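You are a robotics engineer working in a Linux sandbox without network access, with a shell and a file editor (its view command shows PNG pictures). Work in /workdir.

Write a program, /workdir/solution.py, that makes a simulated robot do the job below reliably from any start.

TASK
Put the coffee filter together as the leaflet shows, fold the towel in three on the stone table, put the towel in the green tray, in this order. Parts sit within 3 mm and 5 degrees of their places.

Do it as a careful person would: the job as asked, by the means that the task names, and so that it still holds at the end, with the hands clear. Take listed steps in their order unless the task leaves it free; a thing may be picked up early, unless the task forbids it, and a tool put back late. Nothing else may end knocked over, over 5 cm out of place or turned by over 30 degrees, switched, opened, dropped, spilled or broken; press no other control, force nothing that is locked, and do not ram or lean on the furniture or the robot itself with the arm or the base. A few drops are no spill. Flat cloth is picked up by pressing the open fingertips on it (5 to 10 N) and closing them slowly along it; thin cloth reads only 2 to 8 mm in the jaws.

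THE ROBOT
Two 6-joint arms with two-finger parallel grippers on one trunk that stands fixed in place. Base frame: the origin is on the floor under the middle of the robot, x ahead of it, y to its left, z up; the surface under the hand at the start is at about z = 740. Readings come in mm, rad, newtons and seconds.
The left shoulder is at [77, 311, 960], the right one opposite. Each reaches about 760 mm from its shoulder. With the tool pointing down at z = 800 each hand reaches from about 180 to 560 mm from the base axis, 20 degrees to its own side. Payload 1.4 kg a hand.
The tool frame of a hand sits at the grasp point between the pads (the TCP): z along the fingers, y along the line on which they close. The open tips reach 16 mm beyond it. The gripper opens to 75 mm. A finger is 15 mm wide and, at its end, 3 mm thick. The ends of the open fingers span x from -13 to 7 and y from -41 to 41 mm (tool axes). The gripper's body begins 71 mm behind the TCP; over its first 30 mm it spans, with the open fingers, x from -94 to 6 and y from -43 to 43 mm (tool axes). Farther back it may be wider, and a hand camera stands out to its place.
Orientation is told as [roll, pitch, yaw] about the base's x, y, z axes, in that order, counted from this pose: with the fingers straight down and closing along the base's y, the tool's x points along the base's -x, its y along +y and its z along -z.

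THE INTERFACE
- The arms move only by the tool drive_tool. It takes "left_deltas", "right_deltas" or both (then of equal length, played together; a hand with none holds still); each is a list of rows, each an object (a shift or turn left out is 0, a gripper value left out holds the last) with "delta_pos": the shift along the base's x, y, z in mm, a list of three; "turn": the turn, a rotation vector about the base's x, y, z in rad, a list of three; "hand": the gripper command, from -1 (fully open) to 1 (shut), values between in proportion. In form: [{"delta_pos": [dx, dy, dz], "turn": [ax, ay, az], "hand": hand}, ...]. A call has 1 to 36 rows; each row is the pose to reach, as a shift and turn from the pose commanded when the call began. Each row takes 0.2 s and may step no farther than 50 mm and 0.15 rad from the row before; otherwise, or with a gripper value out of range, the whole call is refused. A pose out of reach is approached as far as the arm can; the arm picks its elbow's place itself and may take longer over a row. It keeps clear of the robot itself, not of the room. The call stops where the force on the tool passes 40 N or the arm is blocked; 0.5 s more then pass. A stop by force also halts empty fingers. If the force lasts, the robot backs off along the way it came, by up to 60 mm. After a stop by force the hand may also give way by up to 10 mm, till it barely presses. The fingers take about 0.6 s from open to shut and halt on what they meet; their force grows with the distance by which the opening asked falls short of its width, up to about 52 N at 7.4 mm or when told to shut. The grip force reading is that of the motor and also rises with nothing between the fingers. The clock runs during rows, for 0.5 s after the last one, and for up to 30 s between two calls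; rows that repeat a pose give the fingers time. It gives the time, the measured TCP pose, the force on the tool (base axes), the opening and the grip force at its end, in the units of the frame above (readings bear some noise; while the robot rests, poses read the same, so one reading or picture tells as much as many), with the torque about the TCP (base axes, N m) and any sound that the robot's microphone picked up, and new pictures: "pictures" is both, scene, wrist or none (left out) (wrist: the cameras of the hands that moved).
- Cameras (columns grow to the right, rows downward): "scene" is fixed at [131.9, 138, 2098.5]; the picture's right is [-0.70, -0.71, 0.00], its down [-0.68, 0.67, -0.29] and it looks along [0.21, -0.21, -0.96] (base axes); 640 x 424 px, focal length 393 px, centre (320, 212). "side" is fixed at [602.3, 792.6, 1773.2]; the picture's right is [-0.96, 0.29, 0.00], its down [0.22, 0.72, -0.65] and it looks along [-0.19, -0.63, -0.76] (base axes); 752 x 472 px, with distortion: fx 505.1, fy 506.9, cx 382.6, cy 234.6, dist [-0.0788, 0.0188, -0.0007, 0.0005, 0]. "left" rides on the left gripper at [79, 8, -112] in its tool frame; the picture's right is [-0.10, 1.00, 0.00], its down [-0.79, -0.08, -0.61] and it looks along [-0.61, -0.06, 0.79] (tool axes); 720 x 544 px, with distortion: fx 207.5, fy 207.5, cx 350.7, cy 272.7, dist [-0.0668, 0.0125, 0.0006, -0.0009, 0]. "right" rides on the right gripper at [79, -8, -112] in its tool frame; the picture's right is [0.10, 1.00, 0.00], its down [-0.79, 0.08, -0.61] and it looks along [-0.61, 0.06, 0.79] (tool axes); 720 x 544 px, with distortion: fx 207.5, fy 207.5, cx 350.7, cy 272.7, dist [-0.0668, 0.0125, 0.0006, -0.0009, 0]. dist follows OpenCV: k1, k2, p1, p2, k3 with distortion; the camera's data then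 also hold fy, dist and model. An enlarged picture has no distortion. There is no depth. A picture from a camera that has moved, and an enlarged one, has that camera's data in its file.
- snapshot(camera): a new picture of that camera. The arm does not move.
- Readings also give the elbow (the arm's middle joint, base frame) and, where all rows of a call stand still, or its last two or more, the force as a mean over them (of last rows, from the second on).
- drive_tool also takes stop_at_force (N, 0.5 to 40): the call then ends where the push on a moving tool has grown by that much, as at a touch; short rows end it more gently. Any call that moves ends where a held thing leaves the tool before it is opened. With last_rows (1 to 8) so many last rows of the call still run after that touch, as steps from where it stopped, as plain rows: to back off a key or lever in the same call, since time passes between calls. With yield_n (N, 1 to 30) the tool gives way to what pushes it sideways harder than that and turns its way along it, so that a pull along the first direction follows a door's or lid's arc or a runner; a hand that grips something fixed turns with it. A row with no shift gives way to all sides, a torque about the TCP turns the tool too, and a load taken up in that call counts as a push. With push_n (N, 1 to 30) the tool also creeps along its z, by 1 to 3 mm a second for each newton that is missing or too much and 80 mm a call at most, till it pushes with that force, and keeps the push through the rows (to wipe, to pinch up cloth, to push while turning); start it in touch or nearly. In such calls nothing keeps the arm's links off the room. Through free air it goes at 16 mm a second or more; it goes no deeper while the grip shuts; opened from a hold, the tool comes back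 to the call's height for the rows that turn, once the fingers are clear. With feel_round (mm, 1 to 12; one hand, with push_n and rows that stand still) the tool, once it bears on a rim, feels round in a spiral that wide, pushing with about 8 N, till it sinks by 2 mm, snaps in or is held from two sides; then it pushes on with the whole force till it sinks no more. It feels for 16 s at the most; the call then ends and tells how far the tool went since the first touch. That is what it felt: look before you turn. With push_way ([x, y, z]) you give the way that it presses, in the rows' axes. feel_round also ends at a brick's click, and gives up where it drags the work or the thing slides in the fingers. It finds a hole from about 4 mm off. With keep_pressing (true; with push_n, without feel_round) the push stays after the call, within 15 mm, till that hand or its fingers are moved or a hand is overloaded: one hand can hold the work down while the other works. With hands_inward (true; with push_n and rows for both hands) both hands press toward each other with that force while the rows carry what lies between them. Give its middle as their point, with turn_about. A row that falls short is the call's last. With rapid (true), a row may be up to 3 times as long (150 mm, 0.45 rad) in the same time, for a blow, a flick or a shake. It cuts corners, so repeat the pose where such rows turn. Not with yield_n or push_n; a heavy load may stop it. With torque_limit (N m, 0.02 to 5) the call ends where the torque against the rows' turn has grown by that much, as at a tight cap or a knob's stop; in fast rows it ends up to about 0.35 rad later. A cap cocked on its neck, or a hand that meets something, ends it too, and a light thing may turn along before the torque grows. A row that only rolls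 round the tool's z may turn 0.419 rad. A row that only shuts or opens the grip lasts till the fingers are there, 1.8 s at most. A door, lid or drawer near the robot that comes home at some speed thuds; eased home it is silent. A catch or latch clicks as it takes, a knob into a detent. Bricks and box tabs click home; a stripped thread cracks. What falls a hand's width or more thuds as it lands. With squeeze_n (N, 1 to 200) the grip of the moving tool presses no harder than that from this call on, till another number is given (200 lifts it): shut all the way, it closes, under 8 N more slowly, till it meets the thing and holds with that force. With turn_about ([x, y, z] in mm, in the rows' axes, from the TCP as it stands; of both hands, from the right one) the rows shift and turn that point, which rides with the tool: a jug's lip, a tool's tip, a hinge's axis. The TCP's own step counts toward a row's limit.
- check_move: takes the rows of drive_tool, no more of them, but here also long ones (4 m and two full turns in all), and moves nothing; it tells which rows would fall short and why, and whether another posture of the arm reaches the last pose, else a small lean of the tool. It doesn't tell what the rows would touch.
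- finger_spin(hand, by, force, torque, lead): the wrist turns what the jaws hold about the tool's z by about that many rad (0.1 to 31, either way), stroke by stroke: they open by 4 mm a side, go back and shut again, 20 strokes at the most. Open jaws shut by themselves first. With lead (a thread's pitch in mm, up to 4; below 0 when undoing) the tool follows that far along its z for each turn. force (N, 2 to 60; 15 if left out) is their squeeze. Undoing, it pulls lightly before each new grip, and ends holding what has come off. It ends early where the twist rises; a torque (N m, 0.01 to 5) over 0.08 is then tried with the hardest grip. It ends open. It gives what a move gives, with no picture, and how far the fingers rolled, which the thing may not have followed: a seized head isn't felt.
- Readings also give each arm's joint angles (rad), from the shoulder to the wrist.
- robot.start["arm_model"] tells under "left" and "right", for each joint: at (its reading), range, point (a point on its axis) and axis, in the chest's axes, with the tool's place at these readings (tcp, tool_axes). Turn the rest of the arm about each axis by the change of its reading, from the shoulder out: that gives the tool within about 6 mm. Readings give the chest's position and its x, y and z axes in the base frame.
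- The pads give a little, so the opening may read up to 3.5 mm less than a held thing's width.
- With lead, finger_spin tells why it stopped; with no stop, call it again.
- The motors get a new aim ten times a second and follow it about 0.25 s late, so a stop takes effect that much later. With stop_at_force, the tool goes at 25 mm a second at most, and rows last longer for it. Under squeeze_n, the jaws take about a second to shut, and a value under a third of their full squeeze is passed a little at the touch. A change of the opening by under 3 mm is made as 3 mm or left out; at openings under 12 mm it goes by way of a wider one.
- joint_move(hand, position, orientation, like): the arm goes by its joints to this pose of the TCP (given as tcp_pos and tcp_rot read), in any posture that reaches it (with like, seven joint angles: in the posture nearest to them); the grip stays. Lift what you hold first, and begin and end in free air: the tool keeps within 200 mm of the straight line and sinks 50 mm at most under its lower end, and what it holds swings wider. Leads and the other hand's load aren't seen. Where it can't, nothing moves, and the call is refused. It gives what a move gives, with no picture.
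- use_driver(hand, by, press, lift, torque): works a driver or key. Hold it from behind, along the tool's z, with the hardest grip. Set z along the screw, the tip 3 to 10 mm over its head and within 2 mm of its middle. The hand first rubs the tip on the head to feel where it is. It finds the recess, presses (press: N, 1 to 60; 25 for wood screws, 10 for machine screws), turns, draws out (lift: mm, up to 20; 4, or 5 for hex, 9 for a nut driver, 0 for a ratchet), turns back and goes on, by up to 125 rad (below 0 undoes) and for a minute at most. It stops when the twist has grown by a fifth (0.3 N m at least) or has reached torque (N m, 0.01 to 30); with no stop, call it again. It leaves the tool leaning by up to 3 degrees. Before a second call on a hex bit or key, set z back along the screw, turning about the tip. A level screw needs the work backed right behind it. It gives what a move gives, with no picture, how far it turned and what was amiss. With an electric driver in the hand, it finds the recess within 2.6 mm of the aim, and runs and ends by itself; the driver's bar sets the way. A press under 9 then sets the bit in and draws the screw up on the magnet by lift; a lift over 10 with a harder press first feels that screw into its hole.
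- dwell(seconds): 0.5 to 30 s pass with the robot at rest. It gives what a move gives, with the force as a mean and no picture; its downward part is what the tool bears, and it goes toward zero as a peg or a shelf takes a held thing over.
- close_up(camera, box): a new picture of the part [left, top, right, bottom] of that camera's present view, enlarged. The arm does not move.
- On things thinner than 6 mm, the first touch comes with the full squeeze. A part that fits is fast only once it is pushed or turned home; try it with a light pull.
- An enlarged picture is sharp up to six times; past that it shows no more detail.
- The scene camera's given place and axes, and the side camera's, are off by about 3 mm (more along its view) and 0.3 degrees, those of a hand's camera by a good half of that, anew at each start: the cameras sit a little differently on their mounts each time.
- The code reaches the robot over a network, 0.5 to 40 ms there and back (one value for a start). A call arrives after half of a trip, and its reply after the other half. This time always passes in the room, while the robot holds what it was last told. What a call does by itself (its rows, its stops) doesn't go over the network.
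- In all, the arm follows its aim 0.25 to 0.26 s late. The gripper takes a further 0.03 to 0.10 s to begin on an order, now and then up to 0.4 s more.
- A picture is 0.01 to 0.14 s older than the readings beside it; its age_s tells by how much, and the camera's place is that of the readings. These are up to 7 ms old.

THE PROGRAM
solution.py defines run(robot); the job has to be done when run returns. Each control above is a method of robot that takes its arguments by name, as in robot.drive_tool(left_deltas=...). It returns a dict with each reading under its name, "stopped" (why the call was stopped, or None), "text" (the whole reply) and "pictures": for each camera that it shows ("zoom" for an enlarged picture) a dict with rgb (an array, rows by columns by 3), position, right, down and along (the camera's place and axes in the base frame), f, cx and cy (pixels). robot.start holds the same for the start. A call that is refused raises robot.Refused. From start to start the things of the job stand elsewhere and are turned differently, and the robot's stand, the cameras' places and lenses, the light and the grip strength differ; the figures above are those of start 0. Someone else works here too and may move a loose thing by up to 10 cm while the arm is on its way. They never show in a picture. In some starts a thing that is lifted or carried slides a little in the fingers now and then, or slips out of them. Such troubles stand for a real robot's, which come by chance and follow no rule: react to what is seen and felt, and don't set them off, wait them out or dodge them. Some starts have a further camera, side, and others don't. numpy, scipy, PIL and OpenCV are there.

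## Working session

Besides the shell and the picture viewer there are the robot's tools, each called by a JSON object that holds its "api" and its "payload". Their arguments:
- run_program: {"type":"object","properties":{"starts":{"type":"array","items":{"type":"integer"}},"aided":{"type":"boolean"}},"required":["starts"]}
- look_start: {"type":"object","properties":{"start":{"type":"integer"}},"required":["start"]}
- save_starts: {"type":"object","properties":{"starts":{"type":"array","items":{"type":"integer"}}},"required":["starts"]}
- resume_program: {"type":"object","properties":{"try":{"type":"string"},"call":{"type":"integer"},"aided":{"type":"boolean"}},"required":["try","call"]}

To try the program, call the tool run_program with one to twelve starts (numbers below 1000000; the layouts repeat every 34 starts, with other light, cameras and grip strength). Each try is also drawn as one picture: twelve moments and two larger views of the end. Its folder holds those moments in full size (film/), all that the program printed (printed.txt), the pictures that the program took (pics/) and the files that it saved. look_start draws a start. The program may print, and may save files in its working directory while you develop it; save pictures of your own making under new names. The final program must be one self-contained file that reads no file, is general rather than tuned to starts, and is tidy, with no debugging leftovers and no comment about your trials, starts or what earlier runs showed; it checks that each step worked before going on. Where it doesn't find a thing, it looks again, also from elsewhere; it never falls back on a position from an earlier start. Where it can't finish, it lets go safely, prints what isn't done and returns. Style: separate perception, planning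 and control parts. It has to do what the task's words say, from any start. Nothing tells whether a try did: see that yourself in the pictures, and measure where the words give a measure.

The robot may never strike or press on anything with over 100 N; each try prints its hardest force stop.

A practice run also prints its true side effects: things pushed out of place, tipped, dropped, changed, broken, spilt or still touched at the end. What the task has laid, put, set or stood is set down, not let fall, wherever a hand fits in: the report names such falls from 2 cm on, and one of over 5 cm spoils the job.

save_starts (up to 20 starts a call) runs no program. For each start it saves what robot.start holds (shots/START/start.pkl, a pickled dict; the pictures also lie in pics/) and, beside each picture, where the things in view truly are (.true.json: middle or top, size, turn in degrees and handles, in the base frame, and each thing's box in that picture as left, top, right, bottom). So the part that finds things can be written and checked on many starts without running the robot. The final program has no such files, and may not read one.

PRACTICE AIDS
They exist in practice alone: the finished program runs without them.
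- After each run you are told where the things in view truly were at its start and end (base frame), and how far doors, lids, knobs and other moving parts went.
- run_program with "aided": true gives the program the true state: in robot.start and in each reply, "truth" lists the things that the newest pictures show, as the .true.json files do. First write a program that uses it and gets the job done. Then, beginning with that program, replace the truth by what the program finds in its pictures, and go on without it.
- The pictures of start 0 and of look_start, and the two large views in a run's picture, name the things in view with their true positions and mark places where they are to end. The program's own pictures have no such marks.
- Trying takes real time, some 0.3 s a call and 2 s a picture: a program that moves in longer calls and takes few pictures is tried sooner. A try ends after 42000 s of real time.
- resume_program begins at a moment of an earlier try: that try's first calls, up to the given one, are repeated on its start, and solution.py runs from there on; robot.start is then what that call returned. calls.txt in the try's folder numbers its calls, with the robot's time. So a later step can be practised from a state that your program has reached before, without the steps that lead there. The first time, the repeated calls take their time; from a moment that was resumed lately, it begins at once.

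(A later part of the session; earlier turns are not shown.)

```bash
cd /workdir/src; cat a_head.py b_geometry.py d_room.py
```

```text
"""Assemble the coffee filter, fold the towel in three and lay it in the green tray.

Lengths are in mm, angles in rad, and places in the robot's base frame.
"""
import copy
import itertools

import cv2
import numpy as np
from scipy import ndimage
from scipy.spatial.transform import Rotation

TABLE_Z = 740.0
BOARD_SIZE, BOARD_Z = (300.0, 130.0), TABLE_Z + 8
TRAY_SIZE, TRAY_RIM_Z, TRAY_FLOOR_Z = (340.0, 180.0), TABLE_Z + 22, TABLE_Z + 4
TOWEL_LENGTH, TOWEL_WIDTH = 380.0, 280.0
FULL_OPENING, FINGERTIP = 75.0, np.array([-3.0, 0.0, 16.0])
SIDES = ("left", "right")
UP = np.array([0.0, 0.0, 1.0])


class Failure(Exception):
    """A step could not be done."""


# ======================================================================== geometry

def unit(v):
    v = np.asarray(v, float)
    return v / max(np.linalg.norm(v), 1e-12)


def norm(v):
    return float(np.linalg.norm(v))


def by_worth(entry):
    return entry[0]


def rotation(vector):
    return cv2.Rodrigues(np.asarray(vector, float))[0]


def rotvec(matrix):
    return Rotation.from_matrix(matrix).as_rotvec()


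def turn_onto(a, b):
    """The least rotation that takes the direction a to the direction b."""
    return rotation(unit(np.cross(a, b)) * np.arctan2(norm(np.cross(a, b)), a @ b))


def attitude(roll=0.0, pitch=0.0, yaw=0.0):
    """Tool axes (columns) for angles counted from the fingers-down pose."""
    angles = np.stack(np.broadcast_arrays(roll, pitch, yaw), -1).astype(float)
    turns = Rotation.from_euler("xyz", angles.reshape(-1, 3)).as_matrix()
    return turns.reshape(angles.shape[:-1] + (3, 3)) * [-1.0, 1.0, -1.0]


def angles_of(axes):
    """The roll, pitch and yaw of tool axes."""
    return Rotation.from_matrix(axes * [-1.0, 1.0, -1.0]).as_euler("xyz")


def heading(angle):
    return np.stack([np.cos(angle), np.sin(angle)], -1)


def angle_of(v):
    return np.arctan2(np.asarray(v)[..., 1], np.asarray(v)[..., 0])


def wrap(angle, period=2 * np.pi):
    return (angle + period / 2) % period - period / 2


def left_of(v):
    return np.asarray(v)[..., 1::-1] * [-1, 1]


def at(xy, z):
    xy = np.asarray(xy, float)
    return np.stack(np.broadcast_arrays(xy[..., 0], xy[..., 1], z), -1)


def fit(errors, x, mean, spread, scale, rounds=5):
    """Robust least squares: errors far beyond scale count little; x keeps near mean within spread."""
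    x, spread = np.array(x, float), np.asarray(spread, float)
    for _ in range(rounds):
        e = errors(x)
        jacobian = np.array([(errors(x + step) - e) / 1e-4 for step in 1e-4 * np.diag(spread)])
        weighted = jacobian / (scale ** 2 + e * e)
        x -= spread * np.linalg.solve(weighted @ jacobian.T + np.eye(len(x)), weighted @ e + (x - mean) / spread)
    return x


class Rect:
    """A rectangle on the table: middle, direction of the long side, length and width."""

    def __init__(self, middle, angle, length, width):
        self.middle, self.angle = np.array(middle, float), float(angle)
        self.length, self.width = float(length), float(width)
        self.along, self.across = heading(angle), left_of(heading(angle))

    def point(self, along, across):
        return self.middle + np.multiply.outer(along, self.along) + np.multiply.outer(across, self.across)

    def local(self, xy):
        return (np.asarray(xy)[..., :2] - self.middle) @ np.c_[self.along, self.across]

    def distance(self, xy):
        """Signed distance from the outline, negative inside."""
        d = np.abs(self.local(xy)) - [self.length / 2, self.width / 2]
        return np.linalg.norm(np.maximum(d, 0), axis=-1) + np.minimum(d.max(axis=-1), 0)

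    def corners(self):
        return np.array([self.point(a * self.length / 2, b * self.width / 2)
                         for a, b in ((-1, -1), (1, -1), (1, 1), (-1, 1))])

    def outline(self):
        return np.concatenate(np.linspace(self.corners(), np.roll(self.corners(), 1, 0), 8))


class View:
    """A picture with its camera. Pixel (0, 0) is the middle of the first pixel."""

    def __init__(self, picture):
        self.rgb = np.asarray(picture["rgb"])
        self.position = np.array(picture["position"], float)
        self.axes = Rotation.from_matrix(
            np.array([picture["right"], picture["down"], picture["along"]], float)).as_matrix()
        self.focal = np.array([picture["f"], picture.get("fy", picture["f"])], float)
        self.centre = np.array([picture["cx"], picture["cy"]], float) - 0.5
        self.dist = None if picture.get("dist") is None else np.array(picture["dist"], float)
        self.size = np.array(self.rgb.shape[1::-1])

    def moved(self, turn, shift):
        """The same picture with the camera carried along by x -> turn x + shift."""
        other = copy.copy(self)
        other.position, other.axes = turn @ self.position + shift, self.axes @ turn.T
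        return other

    def project(self, points):
        q = (np.asarray(points, float) - self.position) @ self.axes.T
        xy = q[..., :2] / np.maximum(q[..., 2:], 1e-3)
        if self.dist is not None:
            k1, k2, p1, p2, k3 = self.dist
            x, y = xy[..., 0], xy[..., 1]
            r2 = np.minimum(x * x + y * y, 9.0)
            k = 1 + r2 * (k1 + r2 * (k2 + r2 * k3))
            xy = np.stack([x * k + 2 * p1 * x * y + p2 * (r2 + 2 * x * x),
                           y * k + p1 * (r2 + 2 * y * y) + 2 * p2 * x * y], -1)
        return xy * self.focal + self.centre

    def sees(self, points, margin=0):
        u = self.project(points)
        ahead = (np.asarray(points, float) - self.position) @ self.axes[2] > 1
        return ahead & np.all((u >= margin) & (u <= self.size - 1 - margin), axis=-1)

    def pixels(self, points):
        """Where the points show; outside the picture for those that do not."""
        return np.where(self.sees(points)[..., None], self.project(points), -9)

    def rays(self, pixels):
        xy = (np.asarray(pixels, float) - self.centre) / self.focal
        if self.dist is not None:
            xy = cv2.undistortPointsIter(xy.reshape(-1, 1, 2), np.eye(3), self.dist, None, None,
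                                         (cv2.TERM_CRITERIA_COUNT, 20, 0)).reshape(xy.shape)
        d = np.concatenate([xy, np.ones_like(xy[..., :1])], -1) @ self.axes
        return d / np.linalg.norm(d, axis=-1, keepdims=True)

    def on_level(self, pixels, z):
        d = self.rays(pixels)
        return self.position + d * ((z - self.position[2]) / d[..., 2:])


def sample(image, pixels):
    """Bilinear values of an image at pixel positions given as an array of rows by columns by 2."""
    u = np.asarray(pixels, np.float32)
    return cv2.remap(image, u[..., 0], u[..., 1], cv2.INTER_LINEAR)


class Grid:
    """A map of a level patch of the room: rows run along x, columns along y."""

    def __init__(self, middle, half, step):
        self.step, self.count = step, int(2 * half / step) + 1
        self.origin = np.asarray(middle[:2], float) - half

    def world(self, cells):
        return self.origin + np.asarray(cells, float)[..., ::-1] * self.step

    def cells(self, xy):
        return ((np.asarray(xy, float)[..., :2] - self.origin) / self.step)[..., ::-1]

    def points(self):
        return self.world(np.stack(np.meshgrid(*[np.arange(self.count)] * 2), -1))

    def pixels(self, view, z):
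        return view.pixels(at(self.points(), z))


class Kinematics:
    """One arm's six working joints (swing, three hinges, wrist yaw, roll), from the robot's model."""

    JOINTS = [0, 1, 3, 4, 5, 6]

    def __init__(self, model, chest_position, chest_axes):
        origin, axes = np.array(chest_position, float), np.array(chest_axes, float)
        self.zero = np.array(model["at"], float)[self.JOINTS]
        self.limits = np.array(model["range"], float)[self.JOINTS]
        self.points = np.array(model["point"], float)[self.JOINTS] @ axes + origin
        self.axes = np.array([unit(a) for a in np.array(model["axis"], float)[self.JOINTS] @ axes])
        self.tcp = np.array(model["tcp"], float) @ axes + origin
        self.tool = Rotation.from_matrix((np.array(model["tool_axes"], float) @ axes).T).as_matrix()
        self.base = self.points[0, :2]
        wrist = self.points[5] + self.axes[5] * ((self.points[4] - self.points[5]) @ self.axes[5])
        self.wrist = (wrist - self.tcp) @ self.tool
        self.shoulder = np.array([norm(self.points[1, :2] - self.base), self.points[1, 2]])
        self.links = np.linalg.norm(np.diff(np.r_[self.points[1:4], [wrist]], axis=0), axis=1)
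        self.shape_zero = self.shape(self.tcp, self.tool)
        self.straight_elbow = self.zero[2] - self.shape_zero[2]
        self.signs = np.sign([wrap(self.shape(*self.forward(self.zero + step)) - self.shape_zero)[i]
                              for i, step in enumerate(0.05 * np.eye(6))])

    def chain(self, q):
        """Tool position and axes, and a point on and the direction of each joint's axis."""
        turn, shift, points, axes = np.eye(3), np.zeros(3), [], []
        for point, axis, angle in zip(self.points, self.axes, q - self.zero):
            points.append(turn @ point + shift)
            axes.append(turn @ axis)
            step = rotation(axis * angle)
            shift, turn = turn @ (point - step @ point) + shift, turn @ step
        return turn @ self.tcp + shift, turn @ self.tool, np.array(points), np.array(axes)

    def forward(self, q):
        return self.chain(q)[:2]

    def bearing(self, xy):
        return angle_of(np.asarray(xy)[..., :2] - self.base)

    def shape(self, position, axes):
        """The angles from link to link for tool poses, elbow up; not a number out of reach."""
        wrist = position + axes @ self.wrist
        swing = self.bearing(wrist)
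        outward, fingers = at(heading(swing), 0), axes[..., 2]
        sideways = np.cross(UP, outward)
        hand = np.arctan2(np.sum(fingers * outward, -1), fingers[..., 2])
        upper, fore, last = self.links
        out = np.linalg.norm(wrist[..., :2] - self.base, axis=-1) - last * np.sin(hand) - self.shoulder[0]
        up = wrist[..., 2] - last * np.cos(hand) - self.shoulder[1]
        cosine = (out ** 2 + up ** 2 - upper ** 2 - fore ** 2) / (2 * upper * fore)
        elbow = np.arccos(np.where(abs(cosine) < 1, cosine, np.nan))
        shoulder = np.arctan2(out, up) - np.arctan2(fore * np.sin(elbow), upper + fore * np.cos(elbow))
        pivot = np.cross(sideways, fingers)
        return np.stack([swing, shoulder, elbow, hand - shoulder - elbow,
                         np.arcsin(np.clip(np.sum(fingers * sideways, -1), -1, 1)),
                         np.arctan2(np.sum(axes[..., 1] * pivot, -1), np.sum(axes[..., 0] * pivot, -1))], -1)

    def forearm(self, position, axes):
        """For tool poses, points along the forearm and in the motor that stands out from the wrist."""
        swing, shoulder, elbow = np.moveaxis(self.shape(position, axes)[..., :3, None], -2, 0)
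        along = self.links[1] * np.array([0.0, 0.25, 0.5, 0.75])
        out = self.shoulder[0] + self.links[0] * np.sin(shoulder) + along * np.sin(shoulder + elbow)
        up = self.shoulder[1] + self.links[0] * np.cos(shoulder) + along * np.cos(shoulder + elbow)
        pivot = np.cross(axes[..., 2], at(left_of(heading(swing[..., 0])), 0))
        motor = position + axes @ self.wrist + 65 * pivot / np.linalg.norm(pivot, axis=-1, keepdims=True)
        return np.concatenate([at(self.base + out[..., None] * heading(swing), up), motor[..., None, :]], axis=-2)

    def inverse(self, position, axes):
        """Joint angles for tool poses, within the joints' ranges or not."""
        middle = self.limits.mean(axis=1)
        return middle + wrap(self.zero + self.signs * (self.shape(position, axes) - self.shape_zero) - middle)


class ArmErrors:
    """How an arm's true joint angles differ from those read: offsets, play and sag."""

    PLAY = np.radians([0.1, 0.1, 0.05, 0.12, 0.22, 0.2])
    COMPLIANCE = np.radians([0.0, 0.1, 0.05, 0.6, 0.6, 0.0]) / 100
    MEAN = np.r_[np.zeros(6), 1.0, 1.0]
    SPREAD = np.r_[np.radians([1.2, 1.2, 1.2, 3.5, 2.5, 4.0]), 0.7, 1.0]

    def __init__(self, kinematics, values=MEAN):
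        self.kinematics, self.values = kinematics, np.array(values)

    def shift(self, q, lean):
        """True minus read angles; lean is the way (-1 to 1) that each motor last pulled."""
        position, axes, points, joint_axes = self.kinematics.chain(q)
        arms = position + axes @ [-35, 0, -95] - points
        moment = arms[:, 0] * joint_axes[:, 1] - arms[:, 1] * joint_axes[:, 0] - [0, 350, 220, 0, 0, 0]
        return self.values[:6] - self.values[6] * self.PLAY * lean + self.values[7] * self.COMPLIANCE * moment

    def correct(self, view, q, lean):
        """A hand camera's view, moved from where it was read to where it truly is."""
        p0, r0 = self.kinematics.forward(q)
        p1, r1 = self.kinematics.forward(q + self.shift(q, lean))
        return view.moved(r1 @ r0.T, p1 - r1 @ r0.T @ p0)


def correct_scene(view, error):
    """The scene camera's view, shifted by error[:3] and turned by error[3:]."""
    turn = rotation(error[3:])
    return view.moved(turn, view.position + error[:3] - turn @ view.position)


# ======================================================================== perception: the room

def soft(x):
    """0 below -0.5, 1 above 0.5 and a ramp between."""
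    return np.clip(x + 0.5, 0, 1)


def disc(radius):
    return cv2.getStructuringElement(cv2.MORPH_ELLIPSE, (2 * int(radius) + 1,) * 2)


def mean_under(image, mask):
    """For each pixel, the mean of an image under a mask centred on it."""
    return cv2.filter2D(image, -1, (mask / mask.sum()).astype(np.float32), borderType=cv2.BORDER_CONSTANT)


def blobs(mask):
    """The connected parts of a mask, the largest first."""
    count, labels, stats, _ = cv2.connectedComponentsWithStats(mask.astype(np.uint8))
    return [labels == i for i in sorted(range(1, count), key=lambda i: -stats[i, cv2.CC_STAT_AREA])[:12]]


def table_colour(view):
    """The colour of the bare table in a picture: that of the brighter half of the work area."""
    grid = Grid((430, -100), 260, 12)
    pixels = grid.pixels(view, TABLE_Z)
    colours = sample(cv2.GaussianBlur(view.rgb, (0, 0), 1.5), pixels)[pixels[..., 0] >= 0].astype(float) + 1
    if len(colours) < 20:
        colours = view.rgb[::8, ::8].reshape(-1, 3).astype(float) + 1
    return np.median(colours[colours[:, 1] >= np.median(colours[:, 1])], axis=0)


class Colours:
    """What each pixel looks like, judged against the table's colour."""

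    def __init__(self, view, table=None, blur=0.8):
        table = table_colour(view) if table is None else table
        self.relative = cv2.GaussianBlur(view.rgb.astype(np.float32), (0, 0), blur) / table.astype(np.float32)
        log = np.log(self.relative + 0.03)
        self.red, self.blue, self.light = log[..., 0] - log[..., 1], log[..., 2] - log[..., 1], log[..., 1]
        self.table = (soft((0.10 - abs(self.red)) / 0.08) * soft((0.13 - abs(self.blue)) / 0.08)
                      * soft((self.light + 0.8) / 0.3))
        self.tray = soft((-self.red - 0.25) / 0.4)
        self.board = soft((self.red - 0.12) / 0.16) * soft((-self.light - 0.15) / 0.3)


SLABS = {"tray": (TRAY_SIZE, TRAY_RIM_Z, 25.0), "board": (BOARD_SIZE, BOARD_Z, 8.0)}


def slab_outline(name, place, eye):
    """Points on the straight edges that bound the tray or the board as seen from eye.

    Gives them in the slab's own frame, with the edges' outward normals.
    """
    (length, width), top, corner = SLABS[name]
    eye = Rect(place[:2], place[2], length, width).local(eye)
    points, normals = [], []
    for normal, reach, span in (((1, 0), length, width), ((-1, 0), length, width),
                                ((0, 1), width, length), ((0, -1), width, length)):
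        normal = np.array(normal, float)
        z = TABLE_Z + 0.5 if eye @ normal > reach / 2 else top - 0.5
        for s in np.arange(corner - span / 2, span / 2 - corner, 8.0):
            points.append(at(normal * reach / 2 + left_of(normal) * s, z))
            normals.append(at(normal, 0))
    return np.array(points), np.array(normals)


def placed(points, place):
    return points @ rotation([0, 0, place[2]]).T + at(place, 0)


def match_outline(view, colours, name, place, search):
    """Where a slab's edges show near their expected places: own points, pixels, pixel normals."""
    own, normals = slab_outline(name, place, view.position)
    points = placed(own, place)
    seen = view.sees(points, 6) & (abs(np.linalg.norm(view.project(points) - view.centre, axis=1))
                                   < 1.7 * view.focal[0])
    own, normals, points = own[seen], normals[seen], points[seen]
    if not len(own):
        return own, np.zeros((0, 2)), np.zeros((0, 2))
    pixels = view.project(points)
    along = view.project(placed(own + np.cross(UP, normals), place)) - pixels
    across = np.c_[-along[:, 1], along[:, 0]] / np.linalg.norm(along, axis=1, keepdims=True)
    across *= np.sign(np.sum((view.project(placed(own + normals, place)) - pixels) * across, 1))[:, None]
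    span, offsets = 10, np.arange(-search - 5, search + 5.1, 0.5)
    lines = pixels[:, None] + across[:, None] * offsets[None, :, None]
    slab = np.cumsum(sample(getattr(colours, name), lines), 1) / span
    table = np.cumsum(sample(colours.table, lines), 1) / span
    score = ((2 * slab[:, span:-span] - slab[:, :-2 * span] - slab[:, 2 * span:])
             * (table[:, 2 * span:] - table[:, span:-span] > 0.25))
    good, best = score.max(1) > 0.4, score.argmax(1) + span
    tint = sample(colours.relative[..., 0] - colours.relative[..., 1], lines) * (1 if name == "board" else -1)
    near = best[:, None] + np.arange(-5, 6)
    drop = np.maximum(-np.take_along_axis(np.diff(tint, axis=1), near, 1), 0) ** 2 + 1e-9
    shift = np.sum(drop * (offsets[near] + 0.25), 1) / drop.sum(1)
    return own[good], (pixels + across * shift[:, None])[good], across[good]


def outline_error(view, place, match):
    own, pixels, across = match
    return np.sum((view.project(placed(own, place)) - pixels) * across, 1)


def fitted_slab(view, colours, name, place):
    """How many points of a slab's outline bear out its place, and that place, fitted from a rough one."""
    for search in (8, 4, 3):
        match = match_outline(view, colours, name, place, search)
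        if len(match[0]) < 20:
            return 0, place
        place = fit(lambda x: outline_error(view, x, match), place, place, [10, 10, 0.1], 1.0)
    return np.sum(abs(outline_error(view, place, match)) < 1), place


def find_slab(view, name, expected=None):
    """The place (x, y, direction) of the tray or the board in a picture, or None."""
    (length, width), top, _ = SLABS[name]
    colours, grid = Colours(view), Grid((430, -100), 560, 5)
    pixels = grid.pixels(view, top)
    slab, table = sample(getattr(colours, name), pixels), sample(colours.table, pixels)
    reach = int(length / 2 + 50) // grid.step
    local = np.stack(np.meshgrid(*[np.arange(-reach, reach + 1)] * 2), -1)[..., ::-1] * grid.step
    best, rough = 0.45, None
    for angle in np.radians(np.arange(-90, 90, 4)):
        distance = Rect((0, 0), angle, length, width).distance(local)
        left = local @ left_of(heading(angle)) > 0
        score = mean_under(slab - 0.5 * table, distance < 0) + np.minimum(
            *(mean_under(0.5 * table - slab, (abs(distance - 17) < 13) & half) for half in (left, ~left)))
        _, value, _, cell = cv2.minMaxLoc(score)
        if value > best:
            best, rough = value, np.r_[grid.world(cell), angle]
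    fits = [fitted_slab(view, colours, name, guess) for guess in (expected, rough) if guess is not None]
    support, place = max(fits, key=by_worth, default=(0, None))
    return place if support >= 15 else None


def calibrate(kinematics, scene_views, hand_shots, places):
    """Both arms' errors and the scene camera's error, from views of the tray and the board.

    hand_shots are (view, side, joint readings, lean); places are the slabs' rough places.
    Also gives the slabs' places and the misfit of each camera's edge points.
    """
    names = list(places)
    cameras = ["scene"] * len(scene_views) + [side for _, side, _, _ in hand_shots]
    colours = [Colours(view) for view in scene_views + [shot[0] for shot in hand_shots]]
    mean = np.r_[ArmErrors.MEAN, ArmErrors.MEAN, np.zeros(9), np.concatenate([places[name] for name in names])]
    spread = np.r_[ArmErrors.SPREAD, ArmErrors.SPREAD, 3, 3, 5, [0.005] * 3, [0.5] * 3, [30, 30, 0.1] * len(names)]

    def unpack(x):
        arms = {side: ArmErrors(kinematics[side], x[8 * i:8 * i + 8]) for i, side in enumerate(SIDES)}
        views = ([correct_scene(view, x[16:22]) for view in scene_views]
                 + [arms[side].correct(view, q, lean) for view, side, q, lean in hand_shots])
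        return arms, views, dict(zip(names, x[25:].reshape(-1, 3)))

    def errors(x):
        _, views, slabs = unpack(x)
        edge_bias = dict(zip(SIDES + ("scene",), x[22:25]))
        return [np.concatenate([outline_error(view, slabs[name], match[name]) for name in names]) - edge_bias[camera]
                for view, match, camera in zip(views, matches, cameras)]

    x = mean
    for search, scale in ((40, 16.0), (25, 8.0), (12, 4.0), (6, 2.5), (4, 2.0)):
        _, views, slabs = unpack(x)
        matches = [{name: match_outline(view, tint, name, slabs[name], 5 if camera == "scene" else search)
                    for name in names} for view, tint, camera in zip(views, colours, cameras)]
        weights = [3.0 if camera == "scene" else 1.0 for camera in cameras]
        x = fit(lambda x: np.concatenate([w * e for w, e in zip(weights, errors(x))]), x, mean, spread / 2, scale, 3)
    misfit = {camera: np.abs(np.concatenate([e for e, c in zip(errors(x), cameras) if c == camera]))
              for camera in set(cameras)}
    arms, _, slabs = unpack(x)
    return arms, x[16:22], slabs, misfit
```

```bash
cd /workdir/src; cat f_plan.py fa_plan_filter.py
```

```text
# ======================================================================== planning: ways for the hands

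CAMERA = np.array([79.0, 0.0, -112.0])
HAND_BALLS = np.array([(-3, 0, 5), (-25, 0, -30), (-42, 0, -114), CAMERA, (-44, 0, -150), (-44, 0, -200),
                       (-44, 0, -240)], float)
BALL_RADII = np.array([30, 35, 65, 28, 42, 45, 45, 40, 40, 40, 40, 42], float)
SHADE_RADII = np.r_[BALL_RADII[:len(HAND_BALLS)], 60, 58, 55, 48, 42, 45, 45, 55, 70, 82]
TRAVEL_Z = 935.0


def arm_balls(arm, position, axes):
    """The middles of the balls that cover the hand, its camera and the forearm."""
    hand = position[..., None, :] + np.swapaxes(axes @ HAND_BALLS.T, -1, -2)
    return np.concatenate([hand, arm.kinematics.forearm(position, axes)], axis=-2)


def arm_gap(arms, poses):
    """The least gap between the arms in these poses; an arm without poses stays where it is."""
    left, right = (arm_balls(arms[side], *poses.get(side, arms[side].aim)) for side in SIDES)
    gaps = np.linalg.norm(left[..., None, :] - right[..., None, :, :], axis=-1) - BALL_RADII - BALL_RADII[:, None]
    return np.nanmin(gaps)


def behind_robot(arms, eye, xy):
    """Which points on the table these arms and their platform hide from an eye."""
    rays = at(xy, TABLE_Z) - eye
    hidden = platform_space(eye + rays * max(eye[2] - 850, 0) / (eye[2] - TABLE_Z)) < 0
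    rays /= np.linalg.norm(rays, axis=-1, keepdims=True)
    for arm in arms:
        upper_arm = np.linspace(*arm.kinematics.chain(arm.angles)[2][1:3], 5)
        for ball, radius in zip(np.r_[arm_balls(arm, *arm.pose), upper_arm] - eye, SHADE_RADII):
            hidden |= rays @ ball > np.sqrt(ball @ ball - radius ** 2)
    return hidden


def outside(*excesses):
    """The distance from a box, given by how far a point lies beyond each of its faces."""
    excess = np.array(np.broadcast_arrays(*excesses))
    return np.linalg.norm(np.maximum(excess, 0), axis=0) + np.minimum(excess.max(axis=0), 0)


def platform_space(xy):
    """How far points on the table are from being under the robot's platform."""
    return outside(xy[..., 0] - 160, abs(xy[..., 1]) - 425)


def table_frame(tray, board):
    """The part of the table that may be used. The tray and the board stand side by side along its front edge."""
    frame = Rect((tray.middle + board.middle) / 2, angle_of(board.middle - tray.middle) - np.pi / 2, 0, 0)
    return Rect(frame.point(65, 0), frame.angle, 500, norm(board.middle - tray.middle) + 500)


class Room:
    """The space on and over the table. Posts are what stands up from it: x, y, radius and top."""

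    def __init__(self, table, tray, board, posts):
        self.table, self.tray, self.board, self.posts = table, tray, board, list(posts)

    def bare(self):
        return Room(self.table, self.tray, self.board, [])

    def with_board(self, board):
        """The room after the board, with what stands on it, has gone to another place."""
        return Room(self.table, self.tray, board,
                    [(*board.point(*self.board.local(post)), *post[2:]) if self.board.distance(post) < 0 else post
                     for post in self.posts])

    def floor_space(self, xy):
        """How far points on the table are from its bounds and from all that stands on it."""
        return np.min([-self.table.distance(xy), self.tray.distance(xy), self.board.distance(xy),
                       self.post_space(xy)], axis=0)

    def finger_space(self, xy):
        """The same for a fingertip, which may also go into the tray but keeps wider of its rim."""
        return np.min([15 - self.table.distance(xy), abs(self.tray.distance(xy) + 2) - 12, self.board.distance(xy),
                       self.post_space(xy)], axis=0)

    def tray_space(self, xy):
        """The same for the rim of the tray, which may go farther back beside the leaflet."""
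        along, across = np.moveaxis(self.table.local(xy), -1, 0)
        return np.min([along + 275, 400 - along, self.table.width / 2 + 25 - abs(across),
                       outside(280 - along, -60 - across), self.board.distance(xy), self.post_space(xy) - 10], axis=0)

    def post_space(self, xy):
        return np.min([np.linalg.norm(xy[..., :2] - post[:2], axis=-1) - post[2] for post in self.posts], axis=0)

    def ball_space(self, arm, balls):
        """The least gap between an arm's balls and the table, leaflet, walls, the arms' stands and the posts."""
        x, y, z = np.moveaxis(balls, -1, 0)
        along, across = np.moveaxis(self.table.local(balls), -1, 0)
        gaps = [z - TABLE_Z + 1000 * (np.arange(len(BALL_RADII)) < 2), 470 - along, outside(265 - along, z - 1020),
                across + self.table.width / 2 + 15, outside(x - 150, abs(y) - 420, z - 850)]
        stands = [(*arm.kinematics.base, 62.0, 1000.0), (*arm.kinematics.base * [1, -1], 112.0, 1000.0)]
        for px, py, radius, top in self.posts + stands:
            gaps.append(outside(np.hypot(x - px, y - py) - radius, z - top))
        return np.min(np.min(gaps, axis=0) - BALL_RADII, axis=-1)


def stance(xy, z, yaw, roll=0.0):
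    """Where the fingertips are, and how the hand is turned and rolled; its tilt is left to the planner."""
    return np.array([xy[0], xy[1], z, yaw, roll], float)


def at_height(place, z):
    """A stance over or under another."""
    return np.r_[place[:2], z, place[3:]]


def cheapest_chain(costs, change):
    """The choices, one for each stage, with the least sum of their costs and of those of each change of choice."""
    total, links = costs[0], []
    for cost in costs[1:]:
        links.append(np.argmin(total + change, axis=1))
        total = np.min(total + change, axis=1) + cost
    chosen = [int(total.argmin())]
    for link in links[::-1]:
        chosen.insert(0, link[chosen[0]])
    return chosen


class Route:
    """Tool poses that take the fingertips of one or both hands, in step, through their stances.

    lack is the most by which a pose falls short of room or reach. With an endless step only the
    stances themselves are judged.
    """

    TILTS = np.arange(-0.5, 1.31, 0.05)
    MARGIN = 14.0

    def __init__(self, room, arms, ways, step=45.0, best_tilt=0.1):
        self.room, self.arms, self.best_tilt = room, arms, best_tilt
        rows, first_tilts = {}, {}
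        for side in ways:
            position, axes = arms[side].aim
            roll, pitch, yaw = angles_of(axes)
            rows[side], first_tilts[side] = [np.r_[position + axes @ FINGERTIP, yaw, roll]], -pitch
        for goals, size in zip(zip(*ways.values()), np.broadcast_to(step, len(next(iter(ways.values()))))):
            moves = [goal - rows[side][-1] for side, goal in zip(ways, goals)]
            count = int(np.ceil(max(max(norm(move[:3]) / size, 375 * norm(move[3:]) / size, 0.5) for move in moves)))
            for side, move in zip(ways, moves):
                rows[side] += [rows[side][-1] + move * (i + 1) / count for i in range(count)]
        self.poses, self.tilts, self.lack = {}, {}, 0.0
        for side in ways:
            self.choose_tilts(side, np.array(rows[side][1:]), first_tilts[side], 1000 / np.max(step))
        self.arm_gap = arm_gap(arms, self.poses)
        self.lack = max(self.lack, min(self.MARGIN + 3, arm_gap(arms, {}) - 3) - self.arm_gap)

    def choose_tilts(self, side, stances, first, stiffness):
        """The smoothest outward tilts near the best one with which the arm reaches the stances and keeps clear."""
        arm = self.arms[side]
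        axes = attitude(stances[:, 4:], -self.TILTS, stances[:, 3:4])
        positions = stances[:, None, :3] - axes @ FINGERTIP
        lack = np.nan_to_num(np.maximum(self.MARGIN - self.room.ball_space(arm, arm_balls(arm, positions, axes)), 0))
        lack += 3.0 * ~arm.reaches(positions, axes) + 100.0 * ~arm.reaches(positions, axes, 0.0)
        change = stiffness * (self.TILTS[:, None] - self.TILTS) ** 2
        costs = [stiffness * (self.TILTS - first) ** 2, *(10 * lack + abs(self.TILTS - self.best_tilt))]
        chosen = cheapest_chain(costs, change)[1:]
        index = np.arange(len(stances)), np.array(chosen)
        self.poses[side], self.tilts[side] = (positions[index], axes[index]), self.TILTS[chosen]
        self.lack = max(self.lack, float(lack[index].max()))

    def paths(self, openings=None):
        return {side: [(p, r, openings and openings[side]) for p, r in zip(*poses)]
                for side, poses in self.poses.items()}


# ======================================================================== planning: the filter

PAD = np.array([-2.0, 0.0, 9.0])
CLEARANCE = 35.0
PLATFORM_X, PLATFORM_Z = 175.0, 858.0


def jaw_width(kind):
    return min(kind.grip_width + 22, FULL_OPENING)


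def slips(held):
    """Where a part, given in the tool's frame, may be after it has slid or swung between the pads."""
    slides = np.arange(0, held.kind.height - held.kind.grip_level + 4, 7)
    for slide, swing in itertools.product(slides, (0, -0.25, 0.25, -0.5, 0.5)):
        turn = rotation([0, swing, 0])
        yield held.moved(turn, PAD - turn @ (PAD + slide * held.axis))


def is_firm(held):
    """Whether a part, given in the tool's frame, still lies deep enough between the pads."""
    kind = held.kind
    return (PAD - held.point(kind.grip_level)) @ held.axis < min(kind.height - kind.grip_level + 0.5, 9)


def post_gap(points, posts):
    """The distance of points from the posts and from the robot's platform."""
    x, y, z = np.moveaxis(points, -1, 0)
    gaps = [outside(np.hypot(x - px, y - py) - radius, z - top) for px, py, radius, top in posts]
    return np.min(gaps + [outside(x - PLATFORM_X, z - PLATFORM_Z)], axis=0)


def hand_gap(position, axes, opening, posts):
    """The least gap round a hand with its jaws at this opening."""
    half = opening / 2
    balls = np.array([(-3, half + 1, 9, 8), (-5, half + 2, -10, 11), (-10, half + 2, -38, 17), (-22, half + 2, -22, 12),
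                      (-45, half + 2, -48, 16), (-20, 25, -88, 24), (-72, 25, -88, 24), (-42, 0, -125, 62),
                      (*CAMERA, 28)])
    balls = np.r_[balls, balls * [1, -1, 1, 1]]
    middles = position[..., None, :] + np.swapaxes(axes @ balls[:, :3].T, -1, -2)
    return np.min(post_gap(middles, posts) - balls[:, 3], axis=-1)


def in_sight(position, axes, point, posts):
    """Whether the camera of a hand in this pose has a free view of a point."""
    eye = position + axes @ CAMERA
    ray = point + (eye - point)[..., None, :] * np.linspace(0.1, 0.9, 17)[:, None]
    return post_gap(ray, [post for post in posts if norm(point[:2] - post[:2]) > 20]).min(axis=-1) > 3


class FilterPlanner:
    """Chooses the cup's site, and how the hand is turned to take and to set each part."""

    TILTS = np.arange(-0.6, 1.21, 0.1)[:, None]
    TURNS = np.linspace(-1.8, 1.8, 19)

    def __init__(self, room, arms):
        self.room, self.arms = room, arms
        self.arm = min(arms.values(), key=lambda arm: norm(arm.kinematics.base - room.board.middle))

    @property
    def board(self):
        return self.room.board

    def freedom(self, kind, grips, axes, others):
        """For each attitude, the room round a hand with its pads at these points; -inf where it has none."""
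        worth, posts = [], [other.post() for other in others]
        for grip in grips:
            position = grip - axes @ PAD
            space = np.nan_to_num(self.room.ball_space(self.arm, arm_balls(self.arm, position, axes)))
            room = np.minimum(hand_gap(position, axes, jaw_width(kind), posts), space - 3)
            worth.append(np.where(self.arm.reaches(position, axes) & (room > 0), np.minimum(room, 12), -np.inf))
        return np.min(worth, axis=0)

    def holds(self, part, others, lift, most_tilt=np.inf):
        """Hand attitudes on a part, by tilt and turn, and the worth of each from its seat up to lift."""
        yaws = self.arm.kinematics.bearing(part.centre) + self.TURNS
        axes = turn_onto(UP, part.axis) @ attitude(0.0, -np.minimum(self.TILTS, most_tilt), yaws)
        grips = [part.point(part.kind.grip_level + level) for level in (0.0, lift)]
        watched = in_sight(grips[1] - axes @ PAD, axes, part.centre, [other.post() for other in others])
        return axes, (self.freedom(part.kind, grips, axes, others) + 6 * watched
                      - 20 * abs(self.TILTS - 0.3) - 2 * abs(self.TURNS))

    def grasps(self, part, goal, others):
        """Pairs of attitudes in which the hand takes a part and sets it in its goal, the best first.

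        A part that only an outstretched hand can take is set down leaning a little, to keep the wrist off the table.
        """
        under = [other for other in others if norm((other.centre - goal.centre)[:2]) < 20]
        entry = max([other.point(other.kind.height)[2] - goal.point(0)[2] for other in under] + [0.0])
        take, take_worth = self.holds(part, others, CLEARANCE)
        give, give_worth = self.holds(goal, [other for other in others if other not in under], entry + CLEARANCE, 0.9)
        worth = take_worth + give_worth.max(axis=1, keepdims=True)
        if under:
            worth[(self.TILTS[:, 0] < 0.15) | (self.TILTS[:, 0] > (0.75 if part.kind is CHAMBER else 0.55))] = -np.inf
        order = zip(*np.unravel_index(np.argsort(-worth, axis=None), worth.shape))
        return [(take[i, j], give[i, give_worth[i].argmax()]) for i, j in order if np.isfinite(worth[i, j])]

    def rightings(self, part, others):
        """Moves that stand a fallen part up, the best first, then those that lay it across the arm's reach for that.

        A move gives the attitudes in which the hand takes the part and sets it down, and where the pads then are.
        """
        kind, kinematics, moves = part.kind, self.arm.kinematics, []
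        grip, tilts, turns = part.point(kind.grip_level), np.arange(-1.0, 1.01, 0.1)[:, None], np.linspace(-1.4, 1.4, 5)
        take_turns = wrap(angle_of(part.axis) + [0, np.pi] - kinematics.bearing(grip))
        takes = attitude(0.0, -tilts, kinematics.bearing(grip) + take_turns)
        take_worth = self.freedom(kind, [grip + rise * UP for rise in (0, 40, 80)], takes, others) - 6 * abs(tilts)
        tipping = np.arctan2(kind.radius, kind.grip_level)
        levels = kind.radius * np.sin(part.tilt), max(kind.grip_level, 20), kind.grip_level + 60
        for spot in [spot for spot in self.spots(part, others) if self.board.distance(spot.centre) < -32][::8]:
            gives = attitude(0.0, -tilts, kinematics.bearing(spot.centre) + turns)
            laid, stood = (self.freedom(kind, map(spot.point, levels[first:]), gives, others) - 6 * abs(tilts)
                           - abs(norm(spot.centre[:2] - kinematics.base) - 350) / 15 for first in (0, 1))
            for i, j in np.argwhere(np.isfinite(take_worth) & (abs(take_turns) < 2.0)):
                lean = np.arccos(np.clip(gives[..., 2, :] @ (part.axis @ takes[i, j]), -1, 1))
                across = (abs(lean - part.tilt) < 0.05) & (abs(turns) > 1.3)
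                worth = np.select([lean < 0.72 * tipping, across], [stood - 22 * lean / tipping, laid - 100], -np.inf)
                worth += take_worth[i, j] - 4 * abs(turns - take_turns[j])
                best = np.unravel_index(worth.argmax(), worth.shape)
                height = max(kind.grip_level * np.cos(lean[best]), 0) + kind.radius * np.sin(lean[best])
                moves.append((worth[best], takes[i, j], gives[best], spot.point(height)))
        return [move[1:] for move in sorted(moves, key=by_worth, reverse=True) if np.isfinite(move[0])]

    def ground(self, xy):
        return BOARD_Z if self.board.distance(xy) < 0 else TABLE_Z

    def standing(self, kind, xy):
        return Part(kind, at(xy, self.ground(xy) + kind.level))

    def likeness(self, part, foot):
        """How well a fit shows, and how well its height suits a part with its foot so high over the ground."""
        ground = part.point(0) - foot * UP
        on_board = (part.tilt < 0.07 or foot) and self.board.distance(ground) < 3
        error = part.lowest - foot - (BOARD_Z if on_board else TABLE_Z)
        return part.seen - (error / 12) ** 2 - (part.tilt > 0.5)

    def stands_firm(self, cup):
        """Whether the cup stands level and clear of the board's edge, even if it is nudged outward."""
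        outward = heading(self.arm.kinematics.bearing(cup.centre))
        edges = self.board.distance(cup.point(0)[:2] + np.outer([0, 10], outward))
        return cup.tilt < 0.06 and (edges.max() < -14 or edges.min() > 30)

    def can_build(self, cup, others):
        """Whether the hand can set the other parts on the cup where it stands, and see its rim meanwhile."""
        tilts, bearing = abs(self.TILTS[:, 0] - 0.35) < 0.2, self.arm.kinematics.bearing(cup.centre)
        near_rim = cup.centre - at(CUP.radius * heading(bearing), 0)
        return (self.stands_firm(cup) and in_sight(cup.centre + 70 * UP, attitude(0.0, -0.4, bearing), near_rim, [])
                and all(np.isfinite(self.holds(seated(kind, cup), others, CLEARANCE + 25)[1][tilts]).any()
                        for kind in (CHAMBER, LID)))

    def drawback(self, cup):
        """How far a site is from the arm's steadiest reach, and how much it is in the towel's way.

        A robot at a slant to the table has to push the board aside, which needs the stack at its near end.
        """
        xy, table = cup.point(0)[:2], self.room.table
        along, across = table.local(xy) - table.local(self.board.middle)
        if abs(table.angle) > 0.6:
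            return max(along + 105, 0) + 2 * max(across + 10, 0)
        return max(abs(norm(xy - self.arm.kinematics.base) - 360) - 50, 0) + max(-across, 0)

    def spots(self, part, others):
        """A part as it would stand on the free spots of the board, the nearest or, for the cup, the best first."""
        def cost(spot):
            site = 8 * self.drawback(spot) - 2 * min(-self.board.distance(spot.centre), 35) if part.kind is CUP else 0
            return site + norm((spot.point(0) - part.point(0))[:2])

        spots = [self.standing(part.kind, xy) for xy in self.board.point(*np.mgrid[-125:126:8, -40:41:8].reshape(2, -1))
                 if all(norm(xy - other.post()[:2]) > other.post()[2] + part.post()[2] + 15 for other in others)]
        return sorted(spots, key=cost)

    def look_routes(self, point, z, others):
        """Routes to poses from which the hand's camera looks down on a point at a slant, from several sides."""
        bearing, posts = self.arm.kinematics.bearing(point), [other.post() for other in others]
        for turn in (0, 0.8, -0.8, 1.5, -1.5):
            for back in (10, 60, -30, 110):
                way = [stance(point[:2] - back * heading(bearing + turn), z, bearing + turn)]
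                route = Route(self.room, self.arms, {self.arm.side: way}, 45.0, 0.25)
                if route.lack <= 0 and in_sight(*(poses[-1] for poses in route.poses[self.arm.side]), point, posts):
                    yield route
                    break


def seated(kind, cup):
    """A part of this kind in its place on the cup."""
    return Part(kind, cup.point(kind.seat + kind.level), cup.axis)
```

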